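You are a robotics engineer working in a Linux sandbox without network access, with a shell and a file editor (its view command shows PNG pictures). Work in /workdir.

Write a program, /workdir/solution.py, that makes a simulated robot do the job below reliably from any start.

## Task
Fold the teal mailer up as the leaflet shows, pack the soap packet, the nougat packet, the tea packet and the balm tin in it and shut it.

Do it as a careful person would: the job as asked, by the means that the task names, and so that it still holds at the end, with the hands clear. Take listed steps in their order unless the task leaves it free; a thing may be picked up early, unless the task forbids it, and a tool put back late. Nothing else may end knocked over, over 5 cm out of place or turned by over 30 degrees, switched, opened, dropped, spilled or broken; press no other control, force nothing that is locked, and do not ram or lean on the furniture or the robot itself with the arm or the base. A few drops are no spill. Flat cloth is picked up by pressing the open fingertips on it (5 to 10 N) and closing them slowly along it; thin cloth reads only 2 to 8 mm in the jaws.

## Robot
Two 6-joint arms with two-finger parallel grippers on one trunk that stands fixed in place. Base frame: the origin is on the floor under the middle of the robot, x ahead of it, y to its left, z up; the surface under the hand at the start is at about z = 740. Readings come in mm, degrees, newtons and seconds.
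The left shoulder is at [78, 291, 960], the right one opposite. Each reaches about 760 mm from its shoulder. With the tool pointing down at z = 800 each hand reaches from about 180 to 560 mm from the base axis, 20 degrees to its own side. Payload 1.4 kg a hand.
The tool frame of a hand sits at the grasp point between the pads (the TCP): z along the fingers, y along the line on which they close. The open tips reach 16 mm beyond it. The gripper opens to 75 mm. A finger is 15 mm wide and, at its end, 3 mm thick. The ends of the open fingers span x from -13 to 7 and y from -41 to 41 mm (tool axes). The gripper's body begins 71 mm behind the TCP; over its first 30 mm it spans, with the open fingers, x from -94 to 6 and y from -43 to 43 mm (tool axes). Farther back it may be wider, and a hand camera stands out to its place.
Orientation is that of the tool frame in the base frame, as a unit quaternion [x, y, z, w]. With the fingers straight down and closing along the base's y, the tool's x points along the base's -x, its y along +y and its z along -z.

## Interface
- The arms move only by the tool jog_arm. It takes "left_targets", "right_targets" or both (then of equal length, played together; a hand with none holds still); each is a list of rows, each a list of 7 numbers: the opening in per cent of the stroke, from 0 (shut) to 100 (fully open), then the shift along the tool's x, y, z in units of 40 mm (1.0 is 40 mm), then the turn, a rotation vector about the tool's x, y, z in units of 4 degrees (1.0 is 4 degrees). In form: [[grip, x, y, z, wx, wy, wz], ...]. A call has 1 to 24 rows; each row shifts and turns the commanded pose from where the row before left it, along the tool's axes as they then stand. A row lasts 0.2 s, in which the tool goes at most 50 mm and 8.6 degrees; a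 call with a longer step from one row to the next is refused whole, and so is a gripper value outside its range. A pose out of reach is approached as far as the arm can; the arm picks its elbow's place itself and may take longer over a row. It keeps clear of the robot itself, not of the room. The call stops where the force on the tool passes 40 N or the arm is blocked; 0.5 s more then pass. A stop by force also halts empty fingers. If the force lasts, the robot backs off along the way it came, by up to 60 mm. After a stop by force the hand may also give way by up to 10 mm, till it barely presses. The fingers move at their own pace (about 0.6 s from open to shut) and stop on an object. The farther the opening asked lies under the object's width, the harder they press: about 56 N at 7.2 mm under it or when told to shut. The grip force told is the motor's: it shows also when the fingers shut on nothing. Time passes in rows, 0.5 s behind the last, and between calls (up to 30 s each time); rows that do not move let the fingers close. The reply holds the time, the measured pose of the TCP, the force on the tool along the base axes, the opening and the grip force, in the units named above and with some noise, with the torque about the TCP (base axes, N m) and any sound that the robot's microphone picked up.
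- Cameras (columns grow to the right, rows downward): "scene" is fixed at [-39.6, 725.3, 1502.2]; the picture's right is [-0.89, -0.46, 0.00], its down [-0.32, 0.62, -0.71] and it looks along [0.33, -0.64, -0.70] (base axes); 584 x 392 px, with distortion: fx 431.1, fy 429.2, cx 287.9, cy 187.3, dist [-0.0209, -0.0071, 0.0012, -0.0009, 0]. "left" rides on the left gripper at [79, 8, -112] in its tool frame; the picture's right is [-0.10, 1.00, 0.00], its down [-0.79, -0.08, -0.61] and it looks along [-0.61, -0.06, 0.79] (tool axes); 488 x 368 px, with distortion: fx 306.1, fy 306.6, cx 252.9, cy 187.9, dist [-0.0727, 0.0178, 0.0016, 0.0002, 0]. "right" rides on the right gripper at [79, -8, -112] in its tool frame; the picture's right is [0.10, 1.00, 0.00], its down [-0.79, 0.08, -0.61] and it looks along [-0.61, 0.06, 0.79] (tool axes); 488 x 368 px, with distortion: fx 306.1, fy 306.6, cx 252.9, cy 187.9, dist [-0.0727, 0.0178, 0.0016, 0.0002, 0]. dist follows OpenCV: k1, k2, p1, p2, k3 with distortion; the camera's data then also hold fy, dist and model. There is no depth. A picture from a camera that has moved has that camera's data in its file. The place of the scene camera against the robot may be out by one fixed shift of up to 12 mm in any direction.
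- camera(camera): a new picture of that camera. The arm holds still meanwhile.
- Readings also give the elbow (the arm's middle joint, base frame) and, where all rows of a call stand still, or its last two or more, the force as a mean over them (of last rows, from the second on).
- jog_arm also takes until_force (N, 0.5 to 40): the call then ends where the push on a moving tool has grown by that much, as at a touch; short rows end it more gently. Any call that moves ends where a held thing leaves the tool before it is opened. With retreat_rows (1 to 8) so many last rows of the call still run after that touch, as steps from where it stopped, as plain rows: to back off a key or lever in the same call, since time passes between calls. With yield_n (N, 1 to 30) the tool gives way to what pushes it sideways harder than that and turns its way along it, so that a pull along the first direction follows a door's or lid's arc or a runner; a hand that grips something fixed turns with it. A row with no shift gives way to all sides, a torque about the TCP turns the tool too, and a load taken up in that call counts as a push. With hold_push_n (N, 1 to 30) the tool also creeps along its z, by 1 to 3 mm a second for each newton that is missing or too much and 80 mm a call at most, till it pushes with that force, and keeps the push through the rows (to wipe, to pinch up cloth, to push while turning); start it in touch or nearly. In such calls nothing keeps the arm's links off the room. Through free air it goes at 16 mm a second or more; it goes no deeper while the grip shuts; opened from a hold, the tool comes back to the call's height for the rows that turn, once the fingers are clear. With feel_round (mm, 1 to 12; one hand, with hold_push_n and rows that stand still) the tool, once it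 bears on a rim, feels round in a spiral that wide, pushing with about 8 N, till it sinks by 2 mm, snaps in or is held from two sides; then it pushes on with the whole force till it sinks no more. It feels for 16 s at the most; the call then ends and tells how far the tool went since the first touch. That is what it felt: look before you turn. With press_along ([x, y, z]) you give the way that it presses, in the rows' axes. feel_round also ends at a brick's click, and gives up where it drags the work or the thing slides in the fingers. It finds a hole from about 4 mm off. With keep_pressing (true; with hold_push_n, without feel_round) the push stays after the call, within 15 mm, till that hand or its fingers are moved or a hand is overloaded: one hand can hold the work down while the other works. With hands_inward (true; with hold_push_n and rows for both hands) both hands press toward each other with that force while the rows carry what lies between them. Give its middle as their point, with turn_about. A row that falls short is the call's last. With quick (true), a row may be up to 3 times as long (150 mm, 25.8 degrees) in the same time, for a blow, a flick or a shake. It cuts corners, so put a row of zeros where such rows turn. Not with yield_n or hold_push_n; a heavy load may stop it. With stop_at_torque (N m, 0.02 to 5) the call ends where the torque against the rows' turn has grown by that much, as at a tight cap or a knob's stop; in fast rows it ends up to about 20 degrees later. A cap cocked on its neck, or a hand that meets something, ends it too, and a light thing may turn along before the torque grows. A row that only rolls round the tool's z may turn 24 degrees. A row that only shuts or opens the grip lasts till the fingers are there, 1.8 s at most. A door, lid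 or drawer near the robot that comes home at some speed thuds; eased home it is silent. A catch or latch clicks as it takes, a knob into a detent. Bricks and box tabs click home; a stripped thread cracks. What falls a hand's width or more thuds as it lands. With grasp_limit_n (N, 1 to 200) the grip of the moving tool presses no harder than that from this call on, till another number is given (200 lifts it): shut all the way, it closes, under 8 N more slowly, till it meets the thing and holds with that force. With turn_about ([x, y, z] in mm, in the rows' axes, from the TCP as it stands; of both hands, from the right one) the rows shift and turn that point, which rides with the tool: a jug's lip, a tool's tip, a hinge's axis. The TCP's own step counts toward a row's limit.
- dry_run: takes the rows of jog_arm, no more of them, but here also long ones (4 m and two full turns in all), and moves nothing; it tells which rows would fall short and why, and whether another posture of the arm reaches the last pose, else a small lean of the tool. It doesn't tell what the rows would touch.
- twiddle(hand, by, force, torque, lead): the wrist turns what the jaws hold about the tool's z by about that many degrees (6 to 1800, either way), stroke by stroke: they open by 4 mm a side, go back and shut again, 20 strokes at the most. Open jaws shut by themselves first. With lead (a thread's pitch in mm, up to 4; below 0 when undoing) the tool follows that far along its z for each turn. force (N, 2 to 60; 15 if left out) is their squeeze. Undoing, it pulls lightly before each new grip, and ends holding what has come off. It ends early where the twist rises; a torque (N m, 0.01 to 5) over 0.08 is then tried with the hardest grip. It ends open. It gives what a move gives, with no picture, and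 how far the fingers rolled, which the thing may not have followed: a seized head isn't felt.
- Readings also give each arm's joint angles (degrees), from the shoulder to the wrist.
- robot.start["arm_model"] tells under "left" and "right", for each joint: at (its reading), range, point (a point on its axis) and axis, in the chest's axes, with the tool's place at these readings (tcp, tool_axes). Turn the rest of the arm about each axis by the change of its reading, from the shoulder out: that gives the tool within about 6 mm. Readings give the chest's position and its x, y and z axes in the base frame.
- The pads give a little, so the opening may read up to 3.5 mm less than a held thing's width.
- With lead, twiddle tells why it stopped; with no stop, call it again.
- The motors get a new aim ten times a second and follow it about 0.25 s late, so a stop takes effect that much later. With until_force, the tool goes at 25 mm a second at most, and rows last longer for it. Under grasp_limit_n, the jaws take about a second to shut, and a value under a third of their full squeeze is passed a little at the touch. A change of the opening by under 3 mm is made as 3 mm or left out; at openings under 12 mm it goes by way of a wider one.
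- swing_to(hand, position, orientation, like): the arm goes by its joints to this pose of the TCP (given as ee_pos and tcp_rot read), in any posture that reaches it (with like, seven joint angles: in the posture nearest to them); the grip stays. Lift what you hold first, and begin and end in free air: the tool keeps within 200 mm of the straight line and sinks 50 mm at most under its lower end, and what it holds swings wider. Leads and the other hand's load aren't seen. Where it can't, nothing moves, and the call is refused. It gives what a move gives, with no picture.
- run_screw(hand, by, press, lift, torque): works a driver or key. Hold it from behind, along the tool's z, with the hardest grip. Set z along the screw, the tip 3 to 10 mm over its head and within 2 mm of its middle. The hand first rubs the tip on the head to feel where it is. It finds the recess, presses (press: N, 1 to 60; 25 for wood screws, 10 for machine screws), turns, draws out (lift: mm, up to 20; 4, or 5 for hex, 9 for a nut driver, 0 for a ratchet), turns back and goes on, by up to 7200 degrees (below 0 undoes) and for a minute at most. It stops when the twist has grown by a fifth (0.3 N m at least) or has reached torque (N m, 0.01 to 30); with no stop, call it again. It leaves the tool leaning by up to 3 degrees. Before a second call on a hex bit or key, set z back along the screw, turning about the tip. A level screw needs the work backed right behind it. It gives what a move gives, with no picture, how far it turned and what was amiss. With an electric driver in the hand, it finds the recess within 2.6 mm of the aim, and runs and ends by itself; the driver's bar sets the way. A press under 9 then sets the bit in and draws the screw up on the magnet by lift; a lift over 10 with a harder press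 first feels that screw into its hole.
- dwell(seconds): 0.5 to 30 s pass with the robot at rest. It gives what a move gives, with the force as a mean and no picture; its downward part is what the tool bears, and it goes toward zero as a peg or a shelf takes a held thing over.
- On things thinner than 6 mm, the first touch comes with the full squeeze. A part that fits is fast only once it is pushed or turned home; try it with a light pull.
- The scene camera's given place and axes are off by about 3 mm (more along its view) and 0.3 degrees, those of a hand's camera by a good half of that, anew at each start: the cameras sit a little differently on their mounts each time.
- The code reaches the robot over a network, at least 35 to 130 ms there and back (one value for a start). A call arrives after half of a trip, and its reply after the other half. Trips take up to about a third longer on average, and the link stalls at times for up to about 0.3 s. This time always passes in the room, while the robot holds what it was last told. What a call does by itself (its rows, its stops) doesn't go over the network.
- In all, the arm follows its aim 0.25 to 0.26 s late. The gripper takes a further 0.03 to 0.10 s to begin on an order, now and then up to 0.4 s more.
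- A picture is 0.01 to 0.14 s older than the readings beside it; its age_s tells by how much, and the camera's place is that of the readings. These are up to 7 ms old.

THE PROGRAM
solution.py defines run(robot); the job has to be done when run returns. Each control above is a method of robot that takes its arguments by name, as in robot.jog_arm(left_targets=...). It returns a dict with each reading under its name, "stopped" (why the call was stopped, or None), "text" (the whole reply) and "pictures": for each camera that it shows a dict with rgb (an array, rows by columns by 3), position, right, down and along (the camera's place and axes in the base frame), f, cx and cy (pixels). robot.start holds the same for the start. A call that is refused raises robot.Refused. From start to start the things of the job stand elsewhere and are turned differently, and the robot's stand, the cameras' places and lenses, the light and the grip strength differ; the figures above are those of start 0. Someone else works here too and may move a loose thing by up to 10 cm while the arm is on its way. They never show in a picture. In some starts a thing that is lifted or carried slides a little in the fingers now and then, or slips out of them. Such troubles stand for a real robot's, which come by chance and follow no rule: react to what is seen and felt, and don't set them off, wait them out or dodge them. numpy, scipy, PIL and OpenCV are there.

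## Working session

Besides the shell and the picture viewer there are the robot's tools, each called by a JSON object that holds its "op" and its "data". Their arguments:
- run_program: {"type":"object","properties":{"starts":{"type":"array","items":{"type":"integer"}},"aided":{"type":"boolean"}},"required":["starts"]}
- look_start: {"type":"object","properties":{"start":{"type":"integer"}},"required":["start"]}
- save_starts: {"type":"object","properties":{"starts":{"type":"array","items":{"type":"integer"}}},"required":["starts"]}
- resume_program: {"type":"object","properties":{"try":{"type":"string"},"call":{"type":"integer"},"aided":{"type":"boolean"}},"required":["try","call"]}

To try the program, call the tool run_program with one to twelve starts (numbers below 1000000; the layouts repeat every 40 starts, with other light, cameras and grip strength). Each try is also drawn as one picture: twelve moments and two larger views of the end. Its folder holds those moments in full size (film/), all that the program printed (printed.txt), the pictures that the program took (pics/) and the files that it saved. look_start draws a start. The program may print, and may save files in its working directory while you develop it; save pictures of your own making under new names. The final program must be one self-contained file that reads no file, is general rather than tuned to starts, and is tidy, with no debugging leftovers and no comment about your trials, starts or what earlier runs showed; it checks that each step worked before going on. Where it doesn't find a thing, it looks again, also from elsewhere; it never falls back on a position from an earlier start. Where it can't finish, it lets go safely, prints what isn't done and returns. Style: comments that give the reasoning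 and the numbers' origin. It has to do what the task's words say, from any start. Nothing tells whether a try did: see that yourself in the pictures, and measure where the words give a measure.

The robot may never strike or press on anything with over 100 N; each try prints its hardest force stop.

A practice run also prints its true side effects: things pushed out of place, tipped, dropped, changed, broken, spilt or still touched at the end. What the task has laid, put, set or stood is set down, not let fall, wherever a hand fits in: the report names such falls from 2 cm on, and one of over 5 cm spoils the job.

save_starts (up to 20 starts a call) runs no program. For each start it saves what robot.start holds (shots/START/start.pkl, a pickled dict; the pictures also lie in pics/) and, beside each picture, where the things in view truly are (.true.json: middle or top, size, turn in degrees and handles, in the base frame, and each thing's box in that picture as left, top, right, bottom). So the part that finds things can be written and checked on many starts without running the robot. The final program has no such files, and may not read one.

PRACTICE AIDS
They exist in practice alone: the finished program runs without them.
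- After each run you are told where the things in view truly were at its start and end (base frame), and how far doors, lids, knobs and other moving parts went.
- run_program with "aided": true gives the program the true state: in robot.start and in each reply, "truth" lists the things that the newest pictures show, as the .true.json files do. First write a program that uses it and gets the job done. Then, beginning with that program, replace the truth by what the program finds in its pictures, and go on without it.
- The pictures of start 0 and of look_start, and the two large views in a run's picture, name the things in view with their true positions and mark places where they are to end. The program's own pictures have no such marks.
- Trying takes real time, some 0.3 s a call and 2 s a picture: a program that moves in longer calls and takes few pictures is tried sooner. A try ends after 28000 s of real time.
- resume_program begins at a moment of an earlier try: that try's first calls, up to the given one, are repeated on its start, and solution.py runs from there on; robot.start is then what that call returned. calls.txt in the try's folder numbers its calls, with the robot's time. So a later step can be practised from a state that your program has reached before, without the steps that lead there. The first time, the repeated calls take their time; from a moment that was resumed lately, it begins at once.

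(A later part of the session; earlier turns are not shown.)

```bash
cd /workdir && cat src/f_fold.py src/g_walls.py
```

```text
# ----------------------------------------------------------------- folding




def level(degrees):
    return np.array([cosd(degrees), sind(degrees), 0.0])


def other(hand):
    return RIGHT if hand == LEFT else LEFT


class Crease:
    """A point on a crease of the blank lying on the table, the direction from its flap to
    the panel that the flap folds onto, and the flap's length."""

    def __init__(self, x, y, inward, length):
        self.point, self.inward, self.length = np.array([x, y, 0.0]), inward, length

    def arc(self, radius, angle):
        """The point of the flap's underside at this radius when it is folded by `angle`."""
        across, out = level(self.inward), CARD / 2
        return (self.point + UP * out + radius * (UP * sind(angle) - across * cosd(angle))
                - out * (UP * cosd(angle) + across * sind(angle)))

    def normal(self, angle):
        """The direction in which the flap moves at that angle."""
        return UP * cosd(angle) + level(self.inward) * sind(angle)


class Folder:
    """Hand movements on the mailer, given in its frame."""

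    def __init__(self, rig):
        self.rig = rig
        self.box = np.eye(4)
        self.angles = dict.fromkeys(HINGES, 0.0)

    def at(self, point, rot, jaw=0.0):
        """The tool pose that puts the fingertips (or the one `jaw` mm along the tool's y) on a point."""
        return self.box @ pose(np.asarray(point, float) - rot @ (0, jaw, TIP), rot)

    def own(self, hand, point, rot, jaw=0.0):
        """The same for figures given for the right hand, mirrored across the box for the left."""
        if hand == RIGHT:
            return self.at(point, rot, jaw)
        return self.at(np.multiply(point, (-1, 1, 1)), rot * np.outer((-1, 1, 1), (1, -1, 1)), -jaw)

    def way(self, hand, direction):
        return self.box[:3, :3] @ np.multiply(direction, (1 if hand == RIGHT else -1, 1, 1))

    def tip(self, hand, jaw=0.0):
        return apply(inv(self.box) @ self.rig.where(hand), (0, jaw, TIP))

    def choose(self, hand, options, path_of):
        """The first of several ways to hold the hand that keeps well off the joints' limits, else the best.
        Each gives poses and pushes, which have to be in reach even if the mailer slips 8 mm toward the robot."""
        scores = []
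        for poses, pushes in map(path_of, options):
            scores.append(min(self.rig.ease(hand, [shifted(p, (x, 0, 0)) for p in poses], pushes) for x in (0, -8)))
            if scores[-1] > 12:
                break
        if max(scores) < 0:
            raise Trouble(f"the {hand} arm can't reach the mailer there")
        return options[int(np.argmax(scores))]

    def park(self, *hands, out=290.0, target=(410, 0, TABLE)):
        """Out of the other hand's way, with the camera on the middle of the table."""
        self.rig.travel({h: gaze((320, out * self.rig.arms[h].side, 1010), target) for h in hands},
                        {h: STROKE for h in hands})

    def stow(self, *hands):
        """Far out to the side, which leaves the whole middle to the other hand."""
        self.rig.travel({h: pose((310, 400 * self.rig.arms[h].side, 1000), hand_down(0, 12, 0)) for h in hands})

    def rise(self, hand, by=70.0):
        aim = self.rig.aim[hand]
        self.rig.play({hand: [aim] + self.rig.steps(aim, [shifted(aim, UP * by)], 25)})

    def press(self, hand, target, force, jaw=0.0):
        """Come down on a pose from 12 mm above, slowly as the table is hard, and lean on it."""
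        rig = self.rig
        rows = rig.steps(rig.aim[hand], [shifted(target, UP * 12)], 25)
        rows += rig.steps(rows[-1], [target], 4)
        pushes = [np.zeros(3)] * len(rows) + [(0, 0, -f, jaw) for f in np.linspace(3, force, 5)]
        rig.play({hand: rows + [target] * 6}, pushes={hand: pushes})

    def prise_path(self, crease, heading, pitch, inside=11.0):
        across = level(crease.inward)
        jaw = np.sign(hand_down(heading)[:, 1] @ across) / 2

        def rolled(angle, width):
            rot = turn(np.cross(UP, across), angle) @ hand_down(heading, pitch, heading)
            return self.at(crease.point + across * inside + UP * CARD, rot, jaw * width)

        return rolled, jaw

    def prise(self, hand, creases, pitches, roll=45.0):
        """Lift a flap off the table. No fingertip gets under flat card, so one finger presses beside
        the crease while the other squeezes the flap's edge, and the hand rolls about the first."""
        rig = self.rig
        flat, force = -2.5, 26.0        # the outer finger stands on the table, a card's thickness lower

        def path(option):
            (rolled, jaw), width = self.prise_path(*option, 15), option[0].length + 11
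            lean = (*(4 * self.box[:3, :3] @ level(option[0].inward) - force * UP), 1.1 * jaw * width)
            return ([shifted(rolled(flat, STROKE), UP * 60), rolled(flat, STROKE), *(rolled(a, width) for a in (flat, 20, roll)),
                     shifted(rolled(roll * 0.8, width), UP * 25), shifted(rolled(roll / 3, width), UP * 75)],
                    [0 * UP, -force * UP, lean, lean, lean, 0 * UP])

        option = self.choose(hand, [(c, c.inward + s, p) for p in pitches for c in creases for s in (90, -90)], path)
        crease, (rolled, jaw), inside = option[0], self.prise_path(*option), 11.0
        inward, width = self.box[:3, :3] @ level(crease.inward), crease.length + 11
        rig.travel({hand: shifted(rolled(flat, STROKE), UP * 60)}, {hand: STROKE})
        # The open jaws span a flap with 17 mm to spare, and the hand skids a few as it bears down.
        for _ in range(3):
            rolled = self.prise_path(*option, inside)[0]
            self.press(hand, rolled(flat, STROKE), force, 0.55 * jaw * STROKE)
            short = 11 - (self.tip(hand, jaw * STROKE) - crease.point) @ level(crease.inward)
            note('  short', round(short, 1))
            if abs(short) < 2:
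                break
            inside += short
        # The pressing finger slides under a squeeze of more than about 15 N. Should it do so under less,
        # the set widths keep it from crossing the crease before the flap is steep enough to stop it.
        lean = 4 * inward - force * UP
        rig.play({hand: [rolled(flat, g) for g in np.r_[np.linspace(STROKE, width, 4)[1:], [width] * 3]]},
                 {hand: crease.length + 1}, {hand: [(*lean, 0.6 * jaw * width)]}, grasp_limit_n=13)
        note('prise', option[0].point[:2], option[1:], 'caught', rig.gap(hand), rig.reading[hand + '_grasp_force'])
        width = min(width, max(crease.length, rig.gap(hand)))
        angles = np.r_[np.arange(flat, roll, 3), [roll] * 3]
        rig.play({hand: [rolled(a, width - 3 * a / roll) for a in angles]},
                 {hand: crease.length + 1 - 3.1 * np.searchsorted((12, 24, 36), angles)}, {hand: [(*lean, 1.1 * jaw * width)]})
        kept = rig.reading[hand + "_grasp_force"] > 4
        note('  kept', rig.gap(hand), rig.reading[hand + "_grasp_force"])
        rig.play({hand: [rolled(roll, width)] * 3}, {hand: STROKE},
                 {hand: [(0, 0, -f, jaw * width) for f in (force, force / 2, 0)]}, grasp_limit_n=200)
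        rig.move(hand, shifted(rolled(roll * 0.8, width), UP * 25), shifted(rolled(roll / 3, width), UP * 75), pace=20)
        note('  off')
        return kept

    def back_wall(self, hand, bend=142.0):
        """Scoop up the lid by the prised tuck and bend the back wall far over, while the other hand pins
        the floor. Both work on one line along the blank, or they would turn it."""
        rig, holder = self.rig, other(hand)
        back = Crease(0, 56.4, -90, 58)

        def mark(y, z, lean, x, swing):
            return self.own(hand, (x, y, z), rz(swing) @ hand_down(180, lean, -90))

        def pinned(x, swing):
            return self.own(hand, (x, -32, CARD + 2.5), rz(swing) @ hand_down(180, 54, 90))

        scoop = [(292, 64, 55), (292, 14, 55), (290, 4, 55), (262, 4, 55)]
        lift = [(y, z, 57) for y, z in ((258, 30), (245, 80), (205, 125), (160, 150), (115, 140), (88, 95))]
        angles = np.linspace(80, bend, 7)
        sweep = [(*back.arc(50, a)[1:], np.interp(a, (80, 120, 145), (55, 38, 30))) for a in angles]
        swings = (0, 10, -10, 20, -20, 30, -30)
        x = float(np.clip((395 - self.box[0, 3]) / self.way(hand, (1, 0, 0))[0], -45, 45))
        swing = self.choose(hand, swings, lambda s: ([mark(*key, x, s) for key in scoop + lift + sweep], None))
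        pin = pinned(x, self.choose(holder, swings, lambda s: ([pinned(x, s)] * 2, [0 * UP, -20 * UP])))
        scoop, lift, sweep = ([mark(*key, x, swing) for key in keys] for keys in (scoop, lift, sweep))
        note('back', round(x), swing)
        rig.travel({holder: shifted(pin, UP * 80), hand: scoop[0]}, {holder: 0, hand: 0})
        self.press(holder, pin, 20)
        rig.move(hand, scoop[1], pace=20)
        rig.move(hand, *scoop[2:], pace=5)
        note('under', self.tip(hand))
        rig.move(hand, *lift, pace=12)
        push, _ = rig.drive(hand, [(p, self.way(hand, back.normal(a))) for p, a in zip(sweep, angles)], 3, 8)
        rig.robot.dwell(seconds=8)
        rig.back_off(hand, sweep[-3::-2] + [mark(110, 75, 55, x, swing), mark(135, 205, 55, x + 40, swing)], push)
        self.rise(holder, 15)
        rig.move(holder, shifted(rig.aim[holder], self.box[:3, :3] @ (0, -90, 70)))
        note('off')

    def prise_front(self, hand):
        return self.prise(hand, [Crease(x, -56.4, 90, 58.2) for x in (45, -45, 70, -70, 25, -25)], (8, 15, 0, 22))

    def prise_tuck(self, hand):
        return self.prise(hand, [Crease(x, 224.3, -90, 51.5) for x in (0, 25, -25, 48, -48)], (0, 8, 15, 22, -15))
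def rolled_hand(roll, pitch=0.0, toward=180.0):
    """Jaws along the box's x and the gripper's back to the lid; the fingertips are pitched toward
    the lid, which keeps the body off it, and then swung by `roll` toward the middle of the box."""
    return rz(toward - 180) @ ry(roll) @ hand_down(90, pitch, 90)


class Builder(Folder):
    """The steps done with the front wall toward the robot. Each hand works on its own side;
    figures are given for the right one and mirrored for the left."""

    def carry(self, hand, goal, lift=35.0):
        """Take the blank by the top of its standing lid and set it down at `goal`."""
        rig, start = self.rig, self.box
        # The jaws draw the lid upright, wherever it leaned before.
        first, grasp, clear = (self.own(hand, point, hand_down(180, lean, 180)) for point, lean in (
            (apply(panel_poses(self.angles)["lid"], (35, 216, 0)), 45), ((35, 58, 160), 45), ((115, 45, 232), 35)))
        grasp, clear, back = inv(start) @ grasp, inv(start) @ clear, pose((0, 0, -60))
        # It is turned before it goes forward, so that its side wall swings clear of the leaflet.
        way = [pose(blend(start, goal, moved)[:3, 3] + UP * lift, blend(start, goal, turned)[:3, :3]) @ grasp
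               for moved, turned in ((0, 0), (0, 0.33), (0.35, 0.67), (1, 1))]
        rig.travel({hand: start @ clear}, {hand: STROKE})
        rig.move(hand, first @ back, first, pace=15)
        rig.grip(hand, 0)
        note('gripped', rig.gap(hand))
        if rig.gap(hand) < 1:
            raise Trouble("the jaws missed the lid")
        rig.move(hand, start @ grasp, *way, pace=12, spin=4)
        rig.settle(hand, way[-1])
        self.box = goal
        note('carried')
        rig.move(hand, shifted(rig.aim[hand], UP * -lift), pace=8)
        rig.grip(hand, STROKE)
        rig.move(hand, goal @ grasp @ back, goal @ clear, pace=20)
        note('put')

    def stand_by(self, hand, rot, opening):
        """Turn the hand where it can't touch the standing lid."""
        self.rig.travel({hand: self.own(hand, (200, -70, 150), rot)}, {hand: opening})

    def pin(self, hand, point=(0, 1), gap=44.0, pitch=42.0, tilt=0.0, heading=178.0):
        """Press the floor down from the side. Two spread fingertips also keep it from turning."""
        rot, (x, y) = rx(tilt) @ hand_down(heading, pitch, heading), point
        self.stand_by(hand, rot, gap)
        self.rig.move(hand, self.own(hand, (x + 60, -12, 100), rot), self.own(hand, (x + 10, y / 2, 50), rot))
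        self.press(hand, self.own(hand, (x, y, CARD + 5), rot), 28)
        note('pin', self.tip(hand), self.rig.force(hand))

    def pin_upright(self, hand):
        """Press the floor down from above, clear of a raised side wall."""
        rot = rolled_hand(10, 30)
        self.stand_by(hand, rot, 0)
        self.rig.move(hand, self.own(hand, (10, -30, 125), rot), self.own(hand, (10, -5, 45), rot))
        self.press(hand, self.own(hand, (10, 0, CARD + 4), rot), 18)
        note('pin', self.tip(hand), self.rig.force(hand))

    def unpin(self, hand):
        rig = self.rig
        rig.play({hand: [rig.aim[hand]] * 2})
        rig.move(hand, *(shifted(rig.aim[hand], self.way(hand, by)) for by in ((10, -5, 50), (40, -15, 95), (170, -50, 120))),
                 pace=30)

    def front_wall(self, hand, bend=140.0):
        rig, x, gap = self.rig, 18, 30
        front = Crease(x, -56.4, 90, 58.2)

        def mark(point, lean):
            return self.own(hand, point, rx(lean) @ hand_down(180, 42, 180), gap / 2)

        scoop = [mark((x, -126, 50), 30), mark((x, -124, 18), 33), mark((x, -122, 10), 35), mark((x, -103, 10), 35)]
        sweep = [(mark(front.arc(47, a), 40), self.way(hand, front.normal(a))) for a in np.linspace(24, bend, 15)]
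        self.pin(other(hand), (22, 20), 0, 47, 10, 180)
        rig.travel({hand: scoop[0]}, {hand: gap})
        rig.move(hand, scoop[1], pace=20)
        rig.move(hand, *scoop[2:], pace=5)
        note('under', self.tip(hand, -rig.arms[hand].side * gap / 2))
        push, _ = rig.drive(hand, sweep, 1.5, 10, -rig.arms[hand].side * gap / 2)
        note("held")
        rig.robot.dwell(seconds=8)
        rig.back_off(hand, [p for p, _ in sweep[-3:-9:-2]] + [mark((x + 20, -95, 90), 30)], push)
        self.unpin(other(hand))
        note('off')

    def ear(self, hand, end, bend=140.0):
        """Swing the ear of the back (end = 1) or front wall (-1) into the box, and tell whether it went.
        It is pushed low at first, or its wall would lean in and the ear would jam on the card below."""
        rig = self.rig

        def mark(radius, angle, behind):
            x = radius * cosd(angle) + behind * sind(angle)
            y = behind * cosd(angle) - radius * sind(angle)
            toward = np.interp(angle, (0, 90, 140), (154, 152, 142) if end > 0 else (160, 155, 155))
            return self.own(hand, (95 + x, end * (57 + y), np.interp(angle, (30, 100), (20, 32))),
                            rolled_hand(52, 0, toward))

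        start = [mark(75, 0, 28 if end > 0 else 45), mark(39, 0, 33 if end > 0 else 30)]
        sweep = [(mark(39, a, np.interp(a, (100, 140), (9, 5))), self.way(hand, (-sind(a), -end * cosd(a), 0)))
                 for a in np.linspace(0, bend, 11)]
        rig.travel({hand: shifted(start[0], UP * 50)}, {hand: 0})
        rig.move(hand, *start, pace=20)
        push, share = rig.drive(hand, sweep, 0.5, 5)
        note("held", round(share, 2))
        rig.robot.dwell(seconds=4)
        back = [sweep[max(round(share * len(sweep)) - i, 0)][0] for i in (3, 5)]
        rig.back_off(hand, back + [shifted(back[-1], self.way(hand, (60, 0, 50)))], push)
        note('off')
        return share > 0.8

    def prise_side(self, hand):
        side = 1 if hand == RIGHT else -1
        return self.prise(hand, [Crease(163 * side, 3, 90 + 90 * side, 54)], (25, 18, 32))

    def square(self, hand, heading=3.0):
        """Lay the fingers' slanted backs on two ears and draw them together: the long walls stand up."""
        rig, rot = self.rig, hand_down(heading, 41, heading + 180)
        self.stand_by(hand, rot, 72)
        rig.move(hand, self.own(hand, (80, -5, 125), rot))
        self.press(hand, self.own(hand, (80, -3, 64), rot), 20)
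        note('rails', self.tip(hand))
        gaps = np.linspace(72, 42, 8)
        rig.play({hand: [self.own(hand, (80, -3, z), rot) for z in np.linspace(64, 58, 8)]}, {hand: gaps},
                 {hand: [(0, 0, -22)]})
        note('square', self.tip(hand), rig.force(hand))

    def free_outer(self, hand):
        """Bend both ears far in: once the long walls stand, ears that gape hold the outer wall down."""
        rig, rot = self.rig, hand_down(178, 36, 178)
        self.stand_by(hand, rot, 34)
        rig.move(hand, self.own(hand, (140, 0, 115), rot), self.own(hand, (138, 0, 44), rot), pace=20)
        inside = self.own(hand, (48, 0, 33), rot)
        rig.move(hand, self.own(hand, (105, 0, 36), rot), inside, pace=6)
        rig.settle(hand, inside, most=10)
        note('ears in', self.tip(hand))
        rig.play({hand: [rig.aim[hand]] * 16}, {hand: [42, 50, 58, 66]})
        note('spread', self.tip(hand))
        rig.move(hand, self.own(hand, (55, 0, 80), rot), self.own(hand, (100, -20, 140), rot), pace=10)
        note('off')

    def side_pose(self, hand, x, z, gap, roll):
        """The hand astride a side wall, with its outer fingertip at x, z."""
        return self.own(hand, (x, -10, z), rolled_hand(roll, 32), -gap / 2)

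    def side_path(self, hand, keys, pace, push=(0, 0, 0)):
        keys = np.array(keys, float)
        rows = [keys[0]]
        for a, b in zip(keys, keys[1:]):
            count = int(np.ceil(np.abs(b - a).max() / pace))
            rows += [a + (b - a) * (i + 1) / count for i in range(count)]
        self.rig.play({hand: [self.side_pose(hand, *row) for row in rows]}, {hand: [row[2] for row in rows]},
                      {hand: [self.way(hand, push)]})
        note('   ', keys[-1], self.tip(hand, self.rig.arms[hand].side * self.rig.gap(hand) / 2).round(), self.rig.gap(hand))

    def outer_wall(self, hand):
        """Get under the prised inner wall and on to the outer wall, and stand that up."""
        self.rig.travel({hand: self.side_pose(hand, 236, 60, 0, 54)}, {hand: 0})
        self.side_path(hand, [(236, 60, 0, 54), (234, 14, 0, 54)], 15)
        self.side_path(hand, [(234, 14, 0, 54), (230, 5, 0, 54), (206, 5, 0, 54)], 5)
        # Along this arc the flap doesn't slide on the finger, and the lowest crease has the most leverage.
        arc = [(101 + 104 * cosd(a), 104 * sind(a), 0, 54) for a in np.linspace(3, 100, 10)]
        self.side_path(hand, arc, 8)
        self.side_path(hand, arc[:-5:-1] + [(190, 70, 0, 54)], 15)

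    def crease_top(self, hand, outer=33.0, short=4.5):
        """The wall's top is a strip 7 mm wide between two creases, and a push would bend only the prised
        one. So the jaws clamp that one flat and turn about the other."""
        rig = self.rig
        axis = np.array([98.3 + 58 * cosd(outer), -10, CARD / 2 + 58 * sind(outer)])

        def mark(angle):
            return self.own(hand, axis + short * ry(-outer - angle)[:, 0], rolled_hand(90 - outer - angle, 32))

        start = shifted(mark(18), self.way(hand, 70 * ry(-outer - 24)[:, 0]))
        rig.travel({hand: start}, {hand: 50})
        rig.move(hand, mark(18), pace=12)
        rig.settle(hand, mark(18), most=10)
        lead = rig.aim[hand][:3, 3] - mark(18)[:3, 3]
        rig.play({hand: [rig.aim[hand]] * 7}, {hand: 0}, grasp_limit_n=30)
        note('clamped', rig.gap(hand), self.tip(hand))
        rig.move(hand, *(shifted(mark(a), lead) for a in np.linspace(18, 97, 18)), spin=5)
        note('turned', rig.gap(hand), self.tip(hand))
        rig.move(hand, *(mark(a) for a in np.linspace(97, 58, 8)))
        rig.grip(hand, 30, grasp_limit_n=200)
        rig.move(hand, shifted(mark(64), self.way(hand, 70 * ry(-outer - 64)[:, 0])), pace=20)
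        note('off')

    def inner_wall(self, hand):
        """Roll the inner wall over the ears and pinch it against the outer wall."""
        rig = self.rig
        rig.travel({hand: self.side_pose(hand, 215, 95, 36, 40)}, {hand: 36})
        self.side_path(hand, [(215, 95, 36, 40), (200, 36, 36, 54), (175, 33, 36, 54)], 15)
        # The upper finger pushes, on a path that would slide it toward the wall's free edge:
        # its friction then straightens the inner crease and leaves the bend to the other.
        keys = [(156, 39, 36, 54), (134, 48, 36, 52), (115, 52, 36, 45), (102, 54, 36, 30), (102, 49, 36, 15),
                (102, 40, 33, 5), (101, 28, 29, 0), (101, 17, 27, 0)]
        rig.track(hand, [(self.side_pose(hand, *key), key[2]) for key in keys])
        note('down', self.tip(hand, rig.arms[hand].side * rig.gap(hand) / 2))
        clicks = rig.clicks
        # The tabs jam on the floor unless the inner finger lifts them, which a small roll does.
        for roll in (0, 4, 8):
            rig.play({hand: [self.side_pose(hand, 100, 16, 10, roll)] * (3 if roll else 6)}, {hand: 0})
            note('pinched', roll, rig.gap(hand), self.tip(hand))
            if rig.gap(hand) < 12.5:
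                break
        for _ in range(3):
            self.side_path(hand, [(101.5, 16, 13, 0), (101.5, 30, 13, 0)], 5)
            rig.play({hand: [self.side_pose(hand, 100, 30, 10, -1)] * 4}, {hand: 0})
            note('again', rig.gap(hand))
            # A light pinch sliding down the wall draws the tabs into their slots.
            rig.play({hand: [rig.aim[hand]] * 3}, grasp_limit_n=4)
            note('light', rig.gap(hand))
            rig.play({hand: [self.side_pose(hand, 100, z, 10, roll) for z, roll in zip(np.linspace(29, 11, 12), (0, -2, -2, 0) * 3)]},
                     pushes={hand: [(0, 0, -f) for f in (2, 4, 6)]})
            note('slid', self.tip(hand), rig.gap(hand))
            rig.play({hand: [self.side_pose(hand, 100, 14, 10, 0)] * 2}, grasp_limit_n=200)
            if rig.clicks > clicks:
                break
        rig.play({hand: [rig.aim[hand]] * 4}, {hand: [13, 16, 22, 30]})
        self.rise(hand, 60)
        note('off')
        return rig.clicks - clicks

    def seat(self, hand):
        """Press a side wall's top with the fingers' backs: its tabs click home, and the box is held."""
        rig, rot = self.rig, hand_down(3, 41, 183)
        self.stand_by(hand, rot, 45)
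        rig.move(hand, self.own(hand, (130, 0, 90), rot), self.own(hand, (75, 0, 85), rot), pace=20)
        self.press(hand, self.own(hand, (75, 0, 66), rot), 16)
        note('seat', self.tip(hand))

    def lift_off(self, hand):
        rig = self.rig
        rot, (x, y, _) = self.box[:3, :3].T @ rig.aim[hand][:3, :3], apply(inv(self.box) @ rig.aim[hand], (0, 0, TIP))
        rig.play({hand: [rig.aim[hand]] * 2})
        rig.move(hand, self.at((x, y - 10, 125), rot), self.at((-200 * rig.arms[hand].side, -70, 150), rot), pace=30)
```

```bash
cd /workdir && cat src/i_things.py src/ea_table.py
```

```text
# ------------------------------------------------------- handling the things

# Poses from which each hand sees the middle of the table and its own side.
SURVEY = [(340, 300, 1040, -120, 12), (400, 300, 1000, -40, 25), (340, 420, 1040, 80, 12), (340, 300, 1000, 120, 12)]
# Where each thing goes (box frame, long side along x): x, y when lowered, y when let go, the thing's
# tilt, and the hand's heading and pitch. Either tilt or pitch keeps the wrist's motor, which sticks
# out by 90 mm, off the standing lid. The front row leaves 17 mm for the tuck.
SLOTS = {"nougat packet": (36, 27, 35, 28, 0, 18), "soap packet": (-36, 22, 30, 0, 90, 46),
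         "balm tin": (-40, -17, -15, 0, 90, 28), "tea packet": (36, -12, -10, 0, 90, 28)}
ASIDE = 440.0       # the hands sweep the table to 370 mm on either side of the mailer
SQUEEZE = 7.0       # newtons: ten times what the light packets need, and too little to dent them


def grasp_pose(heading, pitch, roll=0.0, opening=0.0):
    """The tool's pose in a thing's frame, with the pads' ends at its middle and no tip on the table."""
    rot = rz(heading) @ rx(roll) @ hand_down(0, pitch, 0)
    return pose(UP * (13 + opening / 2 * abs(sind(roll))) - rot @ (0, 0, TIP - 7), rot)


class Packer(Closer):
    """Finds the things, clears them off the work place and packs them."""

    def __init__(self, rig):
        super().__init__(rig)
        self.things = things_to_pack()
        self.table = None
        self.source = None      # the hand that last picked a thing up, and its pose then

    def look_round(self):
        """Pictures of the whole table from above, the middle and both sides."""
        rig, views = self.rig, []
        sides = {h: rig.arms[h].side for h in HANDS}
        for x, y, z, heading, lean in SURVEY:
            rig.travel({h: pose((x, y * s, z), hand_down(heading * s, lean)) for h, s in sides.items()},
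                       {h: STROKE for h in HANDS})
            views += [rig.look(h) for h in HANDS]
        self.park(*HANDS)
        return views

    def spot_things(self, views, things):
        for thing in things:
            spot = thing.spot(self.table, views, self.table.about)
            thing.place = None if spot is None else pose(spot)
            note('spot', thing.name, None if spot is None else spot[:2])

    def is_free(self, hand, poses):
        """Whether the hand can take these poses, clear of the leaflet and with its camera ahead of the plate."""
        return (all(self.table.to_leaflet[cell_of(apply(p, HULL))].min() > 12 for p in poses)
                and all(apply(p, CAMERA)[0] > PLATE[0] + 30 for p in poses)
                and self.rig.ease(hand, poses) > 3)

    @staticmethod
    def hand_for(thing):
        return LEFT if thing.place[1, 3] > 0 else RIGHT

    def refind(self, thing, hand):
        """Update a thing's pose from the hand's present view of where it was last seen."""
        view = self.rig.look(hand)
        ALL.append((thing.name, view))
        near = np.linalg.norm(GROUND - thing.place[:3, 3], axis=-1) < 150
        spot = thing.spot(self.table, [view], near & self.table.about)
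        place = None if spot is None else thing.fit(self.table, [view], spot)
        if place is not None:
            thing.place = place
        note('  see', thing.name, *miss(self, thing, place))
        return place is not None

    def sight(self, thing):
        """Take a close look at a thing, after a new search of the table if it isn't where it was."""
        rig = self.rig
        for attempt in range(3):
            if attempt or thing.place is None:
                self.spot_things(self.look_round(), [thing])
            if thing.place is None:
                continue
            hand, target = self.hand_for(thing), thing.place[:3, 3]
            out = bearing(target - rig.arms[hand].points[0])
            poses = (pose(target + UP * 140 - rot @ (0, 0, back), rot) for rot, back in (
                (hand_down(out + aside, lean, out), back) for back in (0, 60, 120)
                for lean in (0, 20, 40, -20, -35) for aside in (0, 60, -60, 100, -100)))
            above = next((p for p in poses if self.is_free(hand, [p])), None)
            if above is not None:
                rig.travel({hand: above}, {hand: STROKE})
                if self.refind(thing, hand):
                    return
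        raise Trouble(f"the {thing.name} isn't to be seen")

    def can_grasp(self, hand, place, grasp):
        return self.is_free(hand, [shifted(place @ grasp, UP * up) for up in (75, 40, 0)])

    def pick(self, thing, hand, grasp, width, opening):
        """Look once more from right above, since things may be moved, then grip and lift."""
        rig = self.rig
        thing.failed_grips += 1
        for _ in range(3):
            before = thing.place
            rig.travel({hand: shifted(before @ grasp, UP * 75)}, {hand: STROKE})
            if not self.refind(thing, hand):
                raise Trouble(f"the {thing.name} has gone")
            thing.place = thing.turned_like(before)
            distance, angle = apart(before, thing.place)
            if distance < 15 and angle < 15:
                break
        target = thing.place @ grasp
        rig.move(hand, shifted(target, UP * 26), pace=20, opening=opening)
        rig.settle(hand, shifted(target, UP * 26), most=15)
        rig.move(hand, shifted(rig.aim[hand], UP * -26), pace=8)
        rig.settle(hand, target, most=10)
        rig.play({hand: [rig.aim[hand]] * 8}, {hand: 0}, grasp_limit_n=SQUEEZE)
        held = inv(thing.place) @ rig.where(hand)
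        note('  grip', width, rig.gap(hand), rig.reading[hand + '_grasp_force'], (held[:3, 3] - grasp[:3, 3]))
        if not -6 < rig.gap(hand) - width < 14:
            raise Trouble(f"the jaws missed the {thing.name}")
        rig.carrying, self.source = True, (hand, rig.aim[hand])
        self.lift(hand, shifted(rig.aim[hand], UP * 40), width=width)
        thing.failed_grips = 0
        # Across the jaws the thing has been drawn to their middle.
        return held @ pose((0, (inv(held) @ (0, 0, 13, 1))[1], 0))

    def lift(self, hand, *waypoints, width, pace=15.0):
        if not self.rig.move(hand, *waypoints, pace=pace) or self.rig.gap(hand) < width - 6:
            raise Trouble("a thing slipped from the jaws")

    def release(self, hand, opening, up):
        rig = self.rig
        rig.carrying = False
        rig.play({hand: [rig.aim[hand]] * 4}, {hand: min(opening, STROKE)})
        rig.move(hand, shifted(rig.aim[hand], UP * 25), pace=10)
        rig.move(hand, shifted(rig.aim[hand], UP * (up - 25)), pace=25, grasp_limit_n=200)

    def packing_grasp(self, thing, hand, place):
        """The grasp that its slot calls for, and the thing's pose for which it is in reach, if any."""
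        heading, pitch = SLOTS[thing.name][4:]
        grasp = grasp_pose(heading or 90 - 90 * self.rig.arms[hand].side, pitch)
        out = bearing(place[:3, 3] - self.rig.arms[hand].points[0])
        places = [place @ pose(rot=rz(a)) for a in range(0, 360, 20 if thing.round else 180)]
        places.sort(key=lambda p: abs(wrap(yaw_of(p @ grasp) + 180 - out)))
        return grasp, next((p for p in places if self.can_grasp(hand, p, grasp)), None)

    def depot(self, thing, hand):
        """A free place beside the work, where the thing lies ready for its packing grasp."""
        side, (heading, pitch) = self.rig.arms[hand].side, SLOTS[thing.name][4:]
        others = [t.place[:3, 3] for t in self.things if t is not thing and t.place is not None]
        spots = np.array([(x, y * side, TABLE) for x in range(240, 600, 15) for y in range(380, 560, 15)])
        spots = spots[self.table.to_edge[cell_of(spots)] > 55]
        spots = [s for s in spots if all(np.linalg.norm(s - o) > 105 for o in others)]
        for spot in sorted(spots, key=lambda s: abs(s[0] - 380) + 4 * abs(abs(s[1]) - 470) + 400 * (abs(s[1]) < ASIDE)):
            out = bearing(spot - self.rig.arms[hand].points[0])
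            place = pose(spot, rz(out - heading))
            if all(self.can_grasp(hand, place, grasp_pose(heading + off, pitch)) for off in (-20, 20)):
                return place
        raise Trouble(f"there is no room for the {thing.name}")

    def clearing_grasps(self, thing, hand, depot):
        """The ways to grip a thing and lay it on its depot, the plainest first."""
        others = [t for t in self.things if t is not thing and t.place is not None]
        # Out at the rim of the reach the hand has to lean, or to come in askew and let the jaws turn the thing.
        headings = range(0, 360, 30) if thing.round else range(0, 360, 90 if thing.size[0] < 62 else 180)
        twists = [(0, roll) for roll in (0, 10, -10)] + [(skew, 0) for skew in (15, -15, 30, -30) if not thing.round]
        options = product(headings, (15, 30, 42, 0, -20, 50), twists)
        for heading, pitch, (skew, roll) in sorted(options, key=lambda o: (
                12 * (o[0] % 180 == 90 and not thing.round) + 0.3 * abs(o[1] - 15) + abs(o[2][0]) + 2 * abs(o[2][1]))):
            width = thing.size[0 if heading % 180 else 1]
            spanned = (width + 15 * abs(sind(skew))) / cosd(skew)
            opening = min(STROKE, spanned + 30)
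            grasp = grasp_pose(heading + skew, pitch, roll, opening)
            tips = apply(thing.place @ grasp, [(0, s * (opening / 2 + 5), TIP) for s in (-1, 1)])
            if (spanned > STROKE - 10 or any(t.distance(tips).min() < 8 for t in others)
                    or not self.can_grasp(hand, thing.place, grasp)):
                continue
            goals = [depot @ pose(rot=rz(a - skew)) for a in range(0, 360, 30 if thing.round else 180)]
            goals.sort(key=lambda g: abs(wrap(yaw_of(g @ grasp) - yaw_of(thing.place @ grasp))))
            goal = next((g for g in goals if self.can_grasp(hand, g, grasp)), None)
            if goal is not None and self.rig.allows(hand, [shifted(thing.place @ grasp, UP * z) for z in (75, 40, 0, 0)]):
                note('aside', thing.name, heading, skew, pitch, roll, 'to', depot[:2, 3])
                yield grasp, width, opening, goal

    def slide_paths(self, thing, hand):
        """Paths for a fingertip on a thing's top, toward the ring round the shoulder that is easiest to reach."""
        start, shoulder = thing.place[:3, 3] + UP * thing.size[2], self.rig.arms[hand].points[0]
        out = bearing(start - shoulder)
        wish = out + 180 if np.linalg.norm((start - shoulder)[:2]) > 430 else 0
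        for veer, lean, aside in product((0, 25, -25, 50, -50), (0, 15, 30, 42, -15, -30), (0, 35, -35, 70, -70, 105, -105)):
            rot, way = hand_down(out + aside, lean, out), level(wish + veer)
            points = [start + way * d for d in range(8, 90, 8)]
            poses = [pose(p - rot @ (0, 0, TIP), rot) for p in points]
            checked = [shifted(poses[0], UP * 60), poses[0], poses[-1], shifted(poses[-1], UP * 60)]
            if (all(t is thing or t.place is None or t.distance(np.array(points)).min() > 30 for t in self.things)
                    and self.rig.ease(hand, checked) > 6 and self.is_free(hand, checked[2:])
                    and self.rig.allows(hand, checked)):
                note('slide', thing.name, wish + veer, lean, aside)
                yield poses, way

    def slide_clear(self, thing, hand):
        """Draw a thing that the jaws can't get round to a better place, with a light touch on its top."""
        rig = self.rig
        poses, way = next(self.slide_paths(thing, hand), (None, None))
        if poses is None:
            raise Trouble(f"the {thing.name} is out of reach")
        rig.travel({hand: shifted(poses[0], UP * 60)}, {hand: 0})
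        rig.move(hand, shifted(poses[0], UP * 10), pace=20)
        rig.settle(hand, shifted(poses[0], UP * 10), most=12)
        poses = [shifted(p, rig.aim[hand][:3, 3] - poses[0][:3, 3] - UP * 12) for p in poses]
        rig.play({hand: rig.steps(rig.aim[hand], poses[:1], 3) + poses + poses[-1:]},
                 pushes={hand: [0 * UP] * 4 + [-3 * UP, 1.0 * way - 3 * UP]})
        note('  slid', rig.where(hand)[:3, 3] - poses[-1][:3, 3], rig.force(hand))
        thing.place = shifted(thing.place, way * 75)
        self.rise(hand, 60)

    def set_aside(self, thing):
        """Lay a thing on a depot; after two grips that failed, or if none can be had, slide it instead."""
        rig, hand = self.rig, self.hand_for(thing)
        depot = self.depot(thing, hand)
        if thing.round:
            thing.place = pose(thing.place[:3, 3])
        choice = next(self.clearing_grasps(thing, hand, depot), None) if thing.failed_grips < 2 else None
        if choice is None:
            thing.failed_grips = 0
            return self.slide_clear(thing, hand)
        grasp, width, opening, goal = choice
        held = self.pick(thing, hand, grasp, width, opening)
        rig.travel({hand: shifted(goal @ held, UP * 40)})
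        thing.place = depot
        self.lift(hand, shifted(goal @ held, UP * 12), goal @ held, width=width, pace=8)
        rig.settle(hand, goal @ held, most=10)
        self.release(hand, width + 25, 75)

    def is_aside(self, thing):
        return (abs(thing.place[1, 3]) > ASIDE - 15
                and self.packing_grasp(thing, self.hand_for(thing), thing.place)[1] is not None)

    def clear_table(self):
        views = self.look_round()
        self.table = Table(views, apply(self.box, (0, 55, 0)))
        keep('survey', dict(V=[slim(v) for v in views], B=self.box))
        self.spot_things(views, self.things)
        for thing in sorted(self.things, key=lambda t: 0 if t.place is None else -abs(t.place[1, 3])):
            def cleared():
                self.sight(thing)
                return self.is_aside(thing)

            self.persist(f"the {thing.name} is still in the way", lambda: self.set_aside(thing), cleared, tries=8)
            self.park(self.hand_for(thing))

    def persist(self, complaint, step, done, look=lambda: None, tries=5):
        """Repeat a step until a check shows that it has worked."""
        for _ in range(tries):
            try:
                if done():
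                    return
                step()
            except Trouble as trouble:
                note('TROUBLE', trouble)
                self.withdraw()
            look()
        if not done():
            raise Trouble(complaint)

    def put_back(self, hand, source):
        """Set a thing that is still in the jaws down where it was picked up."""
        rig = self.rig
        if rig.gap(hand) > 20 and rig.reading[hand + "_grasp_force"] > 2:
            if apart(rig.aim[hand], self.box)[0] < 170:
                rig.move(hand, shifted(rig.aim[hand], UP * (source[2, 3] + 85 - rig.aim[hand][2, 3])), pace=15)
            rig.travel({hand: shifted(source, UP * 40)})
            rig.move(hand, source, pace=8)

    def withdraw(self):
        """Let go and get both hands up and out of the way."""
        rig = self.rig
        if rig.carrying:
            with suppress(Trouble):
                self.put_back(*self.source)
        rig.carrying = False
        for hand in HANDS:
            if rig.reading[hand + "_grasp_force"] > 2:
                rig.play({hand: [rig.aim[hand]] * 4}, {hand: min(rig.gap(hand) + 20, STROKE)}, grasp_limit_n=200)
            for by in (UP * 90, rig.aim[hand][:3, 2] * -90, (40, 0, 80)):
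                with suppress(Trouble):
                    if rig.aim[hand][2, 3] > 900 or rig.move(hand, shifted(rig.aim[hand], by), pace=20):
                        break
        for hand in HANDS * 2:
            with suppress(Trouble):
                self.park(hand)

    def pack(self, thing):
        rig = self.rig
        self.sight(thing)
        hand = self.hand_for(thing)
        grasp, place = self.packing_grasp(thing, hand, thing.place)
        if place is None or thing.failed_grips >= 2:
            return self.set_aside(thing)
        thing.place = place
        x, lowered, last, tilt, heading, _ = SLOTS[thing.name]
        width = thing.size[0 if heading else 1]
        self.stow(other(hand))
        held = self.pick(thing, hand, grasp, width, min(STROKE, width + 30))

        def over(y, z, aside=0):
            return self.box @ pose((x - aside * rig.arms[hand].side, y, CARD + z + width / 2 * sind(tilt)), rx(tilt)) @ held

        # It stays low, where a slip does no harm, until it has to rise over the wall; up there
        # the hand keeps to the front, away from the lid.
        beside, front = 165 + x * rig.arms[hand].side, lowered - 22
        rig.travel({hand: over(front - 15, 40, beside + 15)})
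        thing.place = self.box @ pose((x, last, 0))
        self.lift(hand, over(front, 80, beside), over(front, 80), over(lowered, 66), over(lowered, 45), width=width, pace=20)
        rig.settle(hand, over(lowered, 45), most=12)
        self.lift(hand, shifted(rig.aim[hand], UP * -43), width=width, pace=8)
        rig.move(hand, shifted(rig.aim[hand], self.way(hand, (0, last - lowered, 0))), pace=4)
        rig.settle(hand, over(last, 0), most=8)
        note('  laid', (rig.where(hand)[:3, 3] - over(last, 0)[:3, 3]).round(1), rig.gap(hand))
        rig.carrying = False
        rig.play({hand: [rig.aim[hand]] * 4}, {hand: width + 7})
        rig.move(hand, shifted(rig.aim[hand], UP * 30), pace=8)
        rig.move(hand, over(lowered, 66), over(front - 10, 95), over(front - 30, 120, beside), pace=25, grasp_limit_n=200)

    def look_inside(self):
        """Which things lie in the tray."""
        rig = self.rig
        self.stow(RIGHT)
        rig.travel({LEFT: gaze(apply(self.box, (-50, -50, 200)), apply(self.box, (0, 0, 25)))}, {LEFT: STROKE})
        view = rig.look(LEFT)
        ALL.append(('inside', view))
        floor = np.array([(x, y, 25) for x in (-88, 88) for y in (-52, 52)])
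        inside = view.cover([apply(self.box, floor)]) & view.clear > 0
        counts = [int((t.colour(self.table, view) & inside).sum()) for t in self.things]
        note('inside', counts)
        # From here a square millimetre of a top fills 0.7 pixels; print covers up to 60 % of it.
        return {t.name for t, count in zip(self.things, counts) if count > 0.16 * t.size[0] * t.size[1]}
# ------------------------------------------------- the table and the things

def cell_of(points):
    index = np.round((np.asarray(points, float)[..., :2] - GROUND[0, 0, :2]) / CELL).astype(int)
    return tuple(np.moveaxis(np.clip(index, 0, np.array(GROUND.shape[:2]) - 1), -1, 0))


def largest_part(mask):
    count, labels, stats, _ = cv2.connectedComponentsWithStats(mask.astype(np.uint8))
    return labels == 1 + np.argmax(stats[1:, cv2.CC_STAT_AREA]) if count > 1 else np.zeros(mask.shape, bool)


def convex(mask):
    filled = np.zeros(mask.shape, np.uint8)
    if mask.any():
        cv2.fillConvexPoly(filled, cv2.convexHull(cv2.findNonZero(mask.astype(np.uint8))), 1)
    return filled > 0


def best_rectangle(votes, middle):
    """The rectangle of the map round `middle` that gathers the most votes."""
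    def mask(x):
        corners = np.array([(-x[0], -x[2]), (x[1], -x[2]), (x[1], x[3]), (-x[0], x[3])]) @ rz(x[4])[:2, :2].T + middle[:2]
        cells = np.round((corners - GROUND[0, 0, :2]) / CELL).astype(np.int32)
        return cv2.fillConvexPoly(np.zeros(votes.shape, np.uint8), cells[:, ::-1].copy(), 1) > 0

    x = np.array([80.0, 80, 400, 400, 0])
    for _ in range(4):
        for i, values in enumerate([np.arange(40, 500, 4)] * 2 + [np.arange(300, 900, 6)] * 2 + [np.arange(-12, 12, 0.5)]):
            x[i] = max(values, key=lambda v: votes[mask(np.r_[x[:i], v, x[i + 1:]])].sum())
    return mask(x)


WHITE = np.array([-0.22, 0.32])     # the tint of paper and of white print


class Table:
    """Where the table's top is free to work on, and the colour of its wood in each hand's camera."""

    def __init__(self, views, middle):
        beside = (np.linalg.norm(GROUND - middle, axis=-1) < 380) & (GROUND[..., 0] > middle[0] - 80)
        self.chroma = {hand: np.median(np.concatenate(
            [v.sample(v.chroma, v.project(GROUND))[beside & (v.from_above(v.warm) > 0.99)]
             for v in views if v.name == hand]), 0) for hand in HANDS}
        seen = sum(v.from_above(np.ones(v.clear.shape)) for v in views)

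        def mostly(test, share):
            return sum(v.from_above(test(v)) for v in views) > np.maximum(0.5, share * seen)

        wood = mostly(lambda v: (np.linalg.norm(self.tint(v), axis=-1) < 0.12) & (v.bright > 40), 0.4)
        paper = mostly(lambda v: (np.linalg.norm(self.tint(v) - WHITE, axis=-1) < 0.15) & (v.bright > 130), 0.3)
        unknown = mostly(lambda v: v.teal, 0) | (seen < 0.5)
        self.top = best_rectangle(np.where(wood, 1.0, np.where(unknown, -0.05, -0.6)), middle)
        paper &= self.top & ~wood & (GROUND[..., 0] > middle[0]) & (np.abs(GROUND[..., 1] - middle[1]) < 450)
        paper = cv2.morphologyEx(paper.astype(np.uint8), cv2.MORPH_OPEN, np.ones((2, 2)))
        self.leaflet = convex(largest_part(cv2.dilate(paper, np.ones((9, 9)))) & (paper > 0))
        self.to_edge = CELL * cv2.distanceTransform(np.pad(self.top, 1).astype(np.uint8), cv2.DIST_L2, 5)[1:-1, 1:-1]
        self.to_leaflet = CELL * cv2.distanceTransform((~self.leaflet).astype(np.uint8), cv2.DIST_L2, 5)
        # The robot's shadow may hide the near edge, so things are sought a little beyond the top.
        self.about = (cv2.dilate(self.top.astype(np.uint8), np.ones((21, 5))) > 0) & ~self.leaflet
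        self.near = GROUND[..., 0][self.top].min()
        self.far = GROUND[..., 0][self.leaflet].min(initial=GROUND[..., 0][self.top].max())

    def tint(self, view):
        """Colours as they differ from the wood's, which takes out a camera's cast."""
        return view.chroma - self.chroma[view.name]


class Thing:
    """One of the things to pack: an upright prism of one colour with print on it."""

    failed_grips = 0

    def __init__(self, name, size, tint, round_=False):
        self.name, self.size, self.tint, self.round = name, size, np.array(tint), round_
        half = np.array(size[:2]) / 2
        angles = np.arange(0, 360, 22.5)
        outline = half * (np.c_[cosd(angles), sind(angles)] if round_ else [(1, 1), (-1, 1), (-1, -1), (1, -1)])
        self.corners = np.array([(x, y, z) for x, y in outline for z in (0, size[2])])
        self.place = None

    def turned_like(self, other):
        """Of the poses that look alike, the one nearest to another."""
        off = wrap(yaw_of(other) - yaw_of(self.place))
        return self.place @ pose(rot=rz(off if self.round else 180 * round(off / 180)))

    def distance(self, points):
        """How far points lie outside it, seen from above."""
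        local = np.abs(apply(inv(self.place), points)[..., :2]) - np.array(self.size[:2]) / 2
        return np.linalg.norm(np.maximum(local, 0), axis=-1)

    def colour(self, table, view):
        """Pixels that are at least half way from the wood's colour to its own."""
        tint, way = table.tint(view), unit(self.tint)
        along, across = tint @ way, np.abs(tint @ (way[1], -way[0]))
        return (along > 0.5 * np.linalg.norm(self.tint)) & (across < 0.03 + 0.35 * along) & (view.bright > 25)

    def silhouette(self, table, view, near):
        """The hull of its colour about a place; print and glare inside it don't matter."""
        ring = [near + 62 * np.array([cosd(a), sind(a), 0]) + UP * z for a in range(0, 360, 30) for z in (0, 25)]
        own = self.colour(table, view) & (view.cover([np.array(ring)]) & view.clear > 0)
        own = cv2.morphologyEx(own.astype(np.uint8), cv2.MORPH_OPEN, np.ones((2, 2)), anchor=(0, 0))
        own = np.roll(own, (1, 1), (0, 1))
        return convex(largest_part(cv2.dilate(own, np.ones((15, 15)))) & (own > 0))

    def spot(self, table, views, within):
        """The cell of the table's map, among those `within`, where most of its colour is seen."""
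        votes = sum(v.from_above(self.colour(table, v), self.size[2] / 2) for v in views).astype(np.float32)
        # Only a patch of about its size counts, not a wide area such as the floor beyond the edge.
        patches = cv2.GaussianBlur(votes, (0, 0), 4) - 2.5 * cv2.GaussianBlur(votes, (0, 0), 16)
        _, most, _, (column, row) = cv2.minMaxLoc(patches * within)
        return GROUND[row, column] if most > 0.05 else None

    def fit(self, table, views, guess, floor=0.0):
        """Its pose near a guess, or None if the pictures don't show it there."""
        def solids_of(x):
            return [apply(shifted(flat_pose(*x), UP * floor), self.corners)]

        votes = [self.silhouette(table, v, guess) * 2.0 - 1 for v in views]
        fit = Silhouette(views, votes, solids_of)
        steps = (1, 1, 0 if self.round else 1.5)
        starts = [fit.climb((*guess[:2], yaw), steps, (8, 4)) for yaw in ((0,) if self.round else (0, 45, 90, 135))]
        x, _ = fit.climb(max(starts, key=lambda s: s[1])[0], steps, (2, 1, 0.4))
        agreement, pixels = fit.agreement(x)
        self.quality = agreement, pixels
        return flat_pose(*x) if agreement > 0.5 and pixels > 250 else None


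def things_to_pack():
    """Sizes in mm, and tints: olive, yellow, red and purple."""
    return [Thing("soap packet", (58, 40, 22), (-0.31, -0.2)), Thing("nougat packet", (72, 30, 20), (-0.04, -0.55)),
            Thing("tea packet", (60, 44, 22), (0.58, 0.12)), Thing("balm tin", (45, 45, 22), (0.12, 0.68), True)]
```

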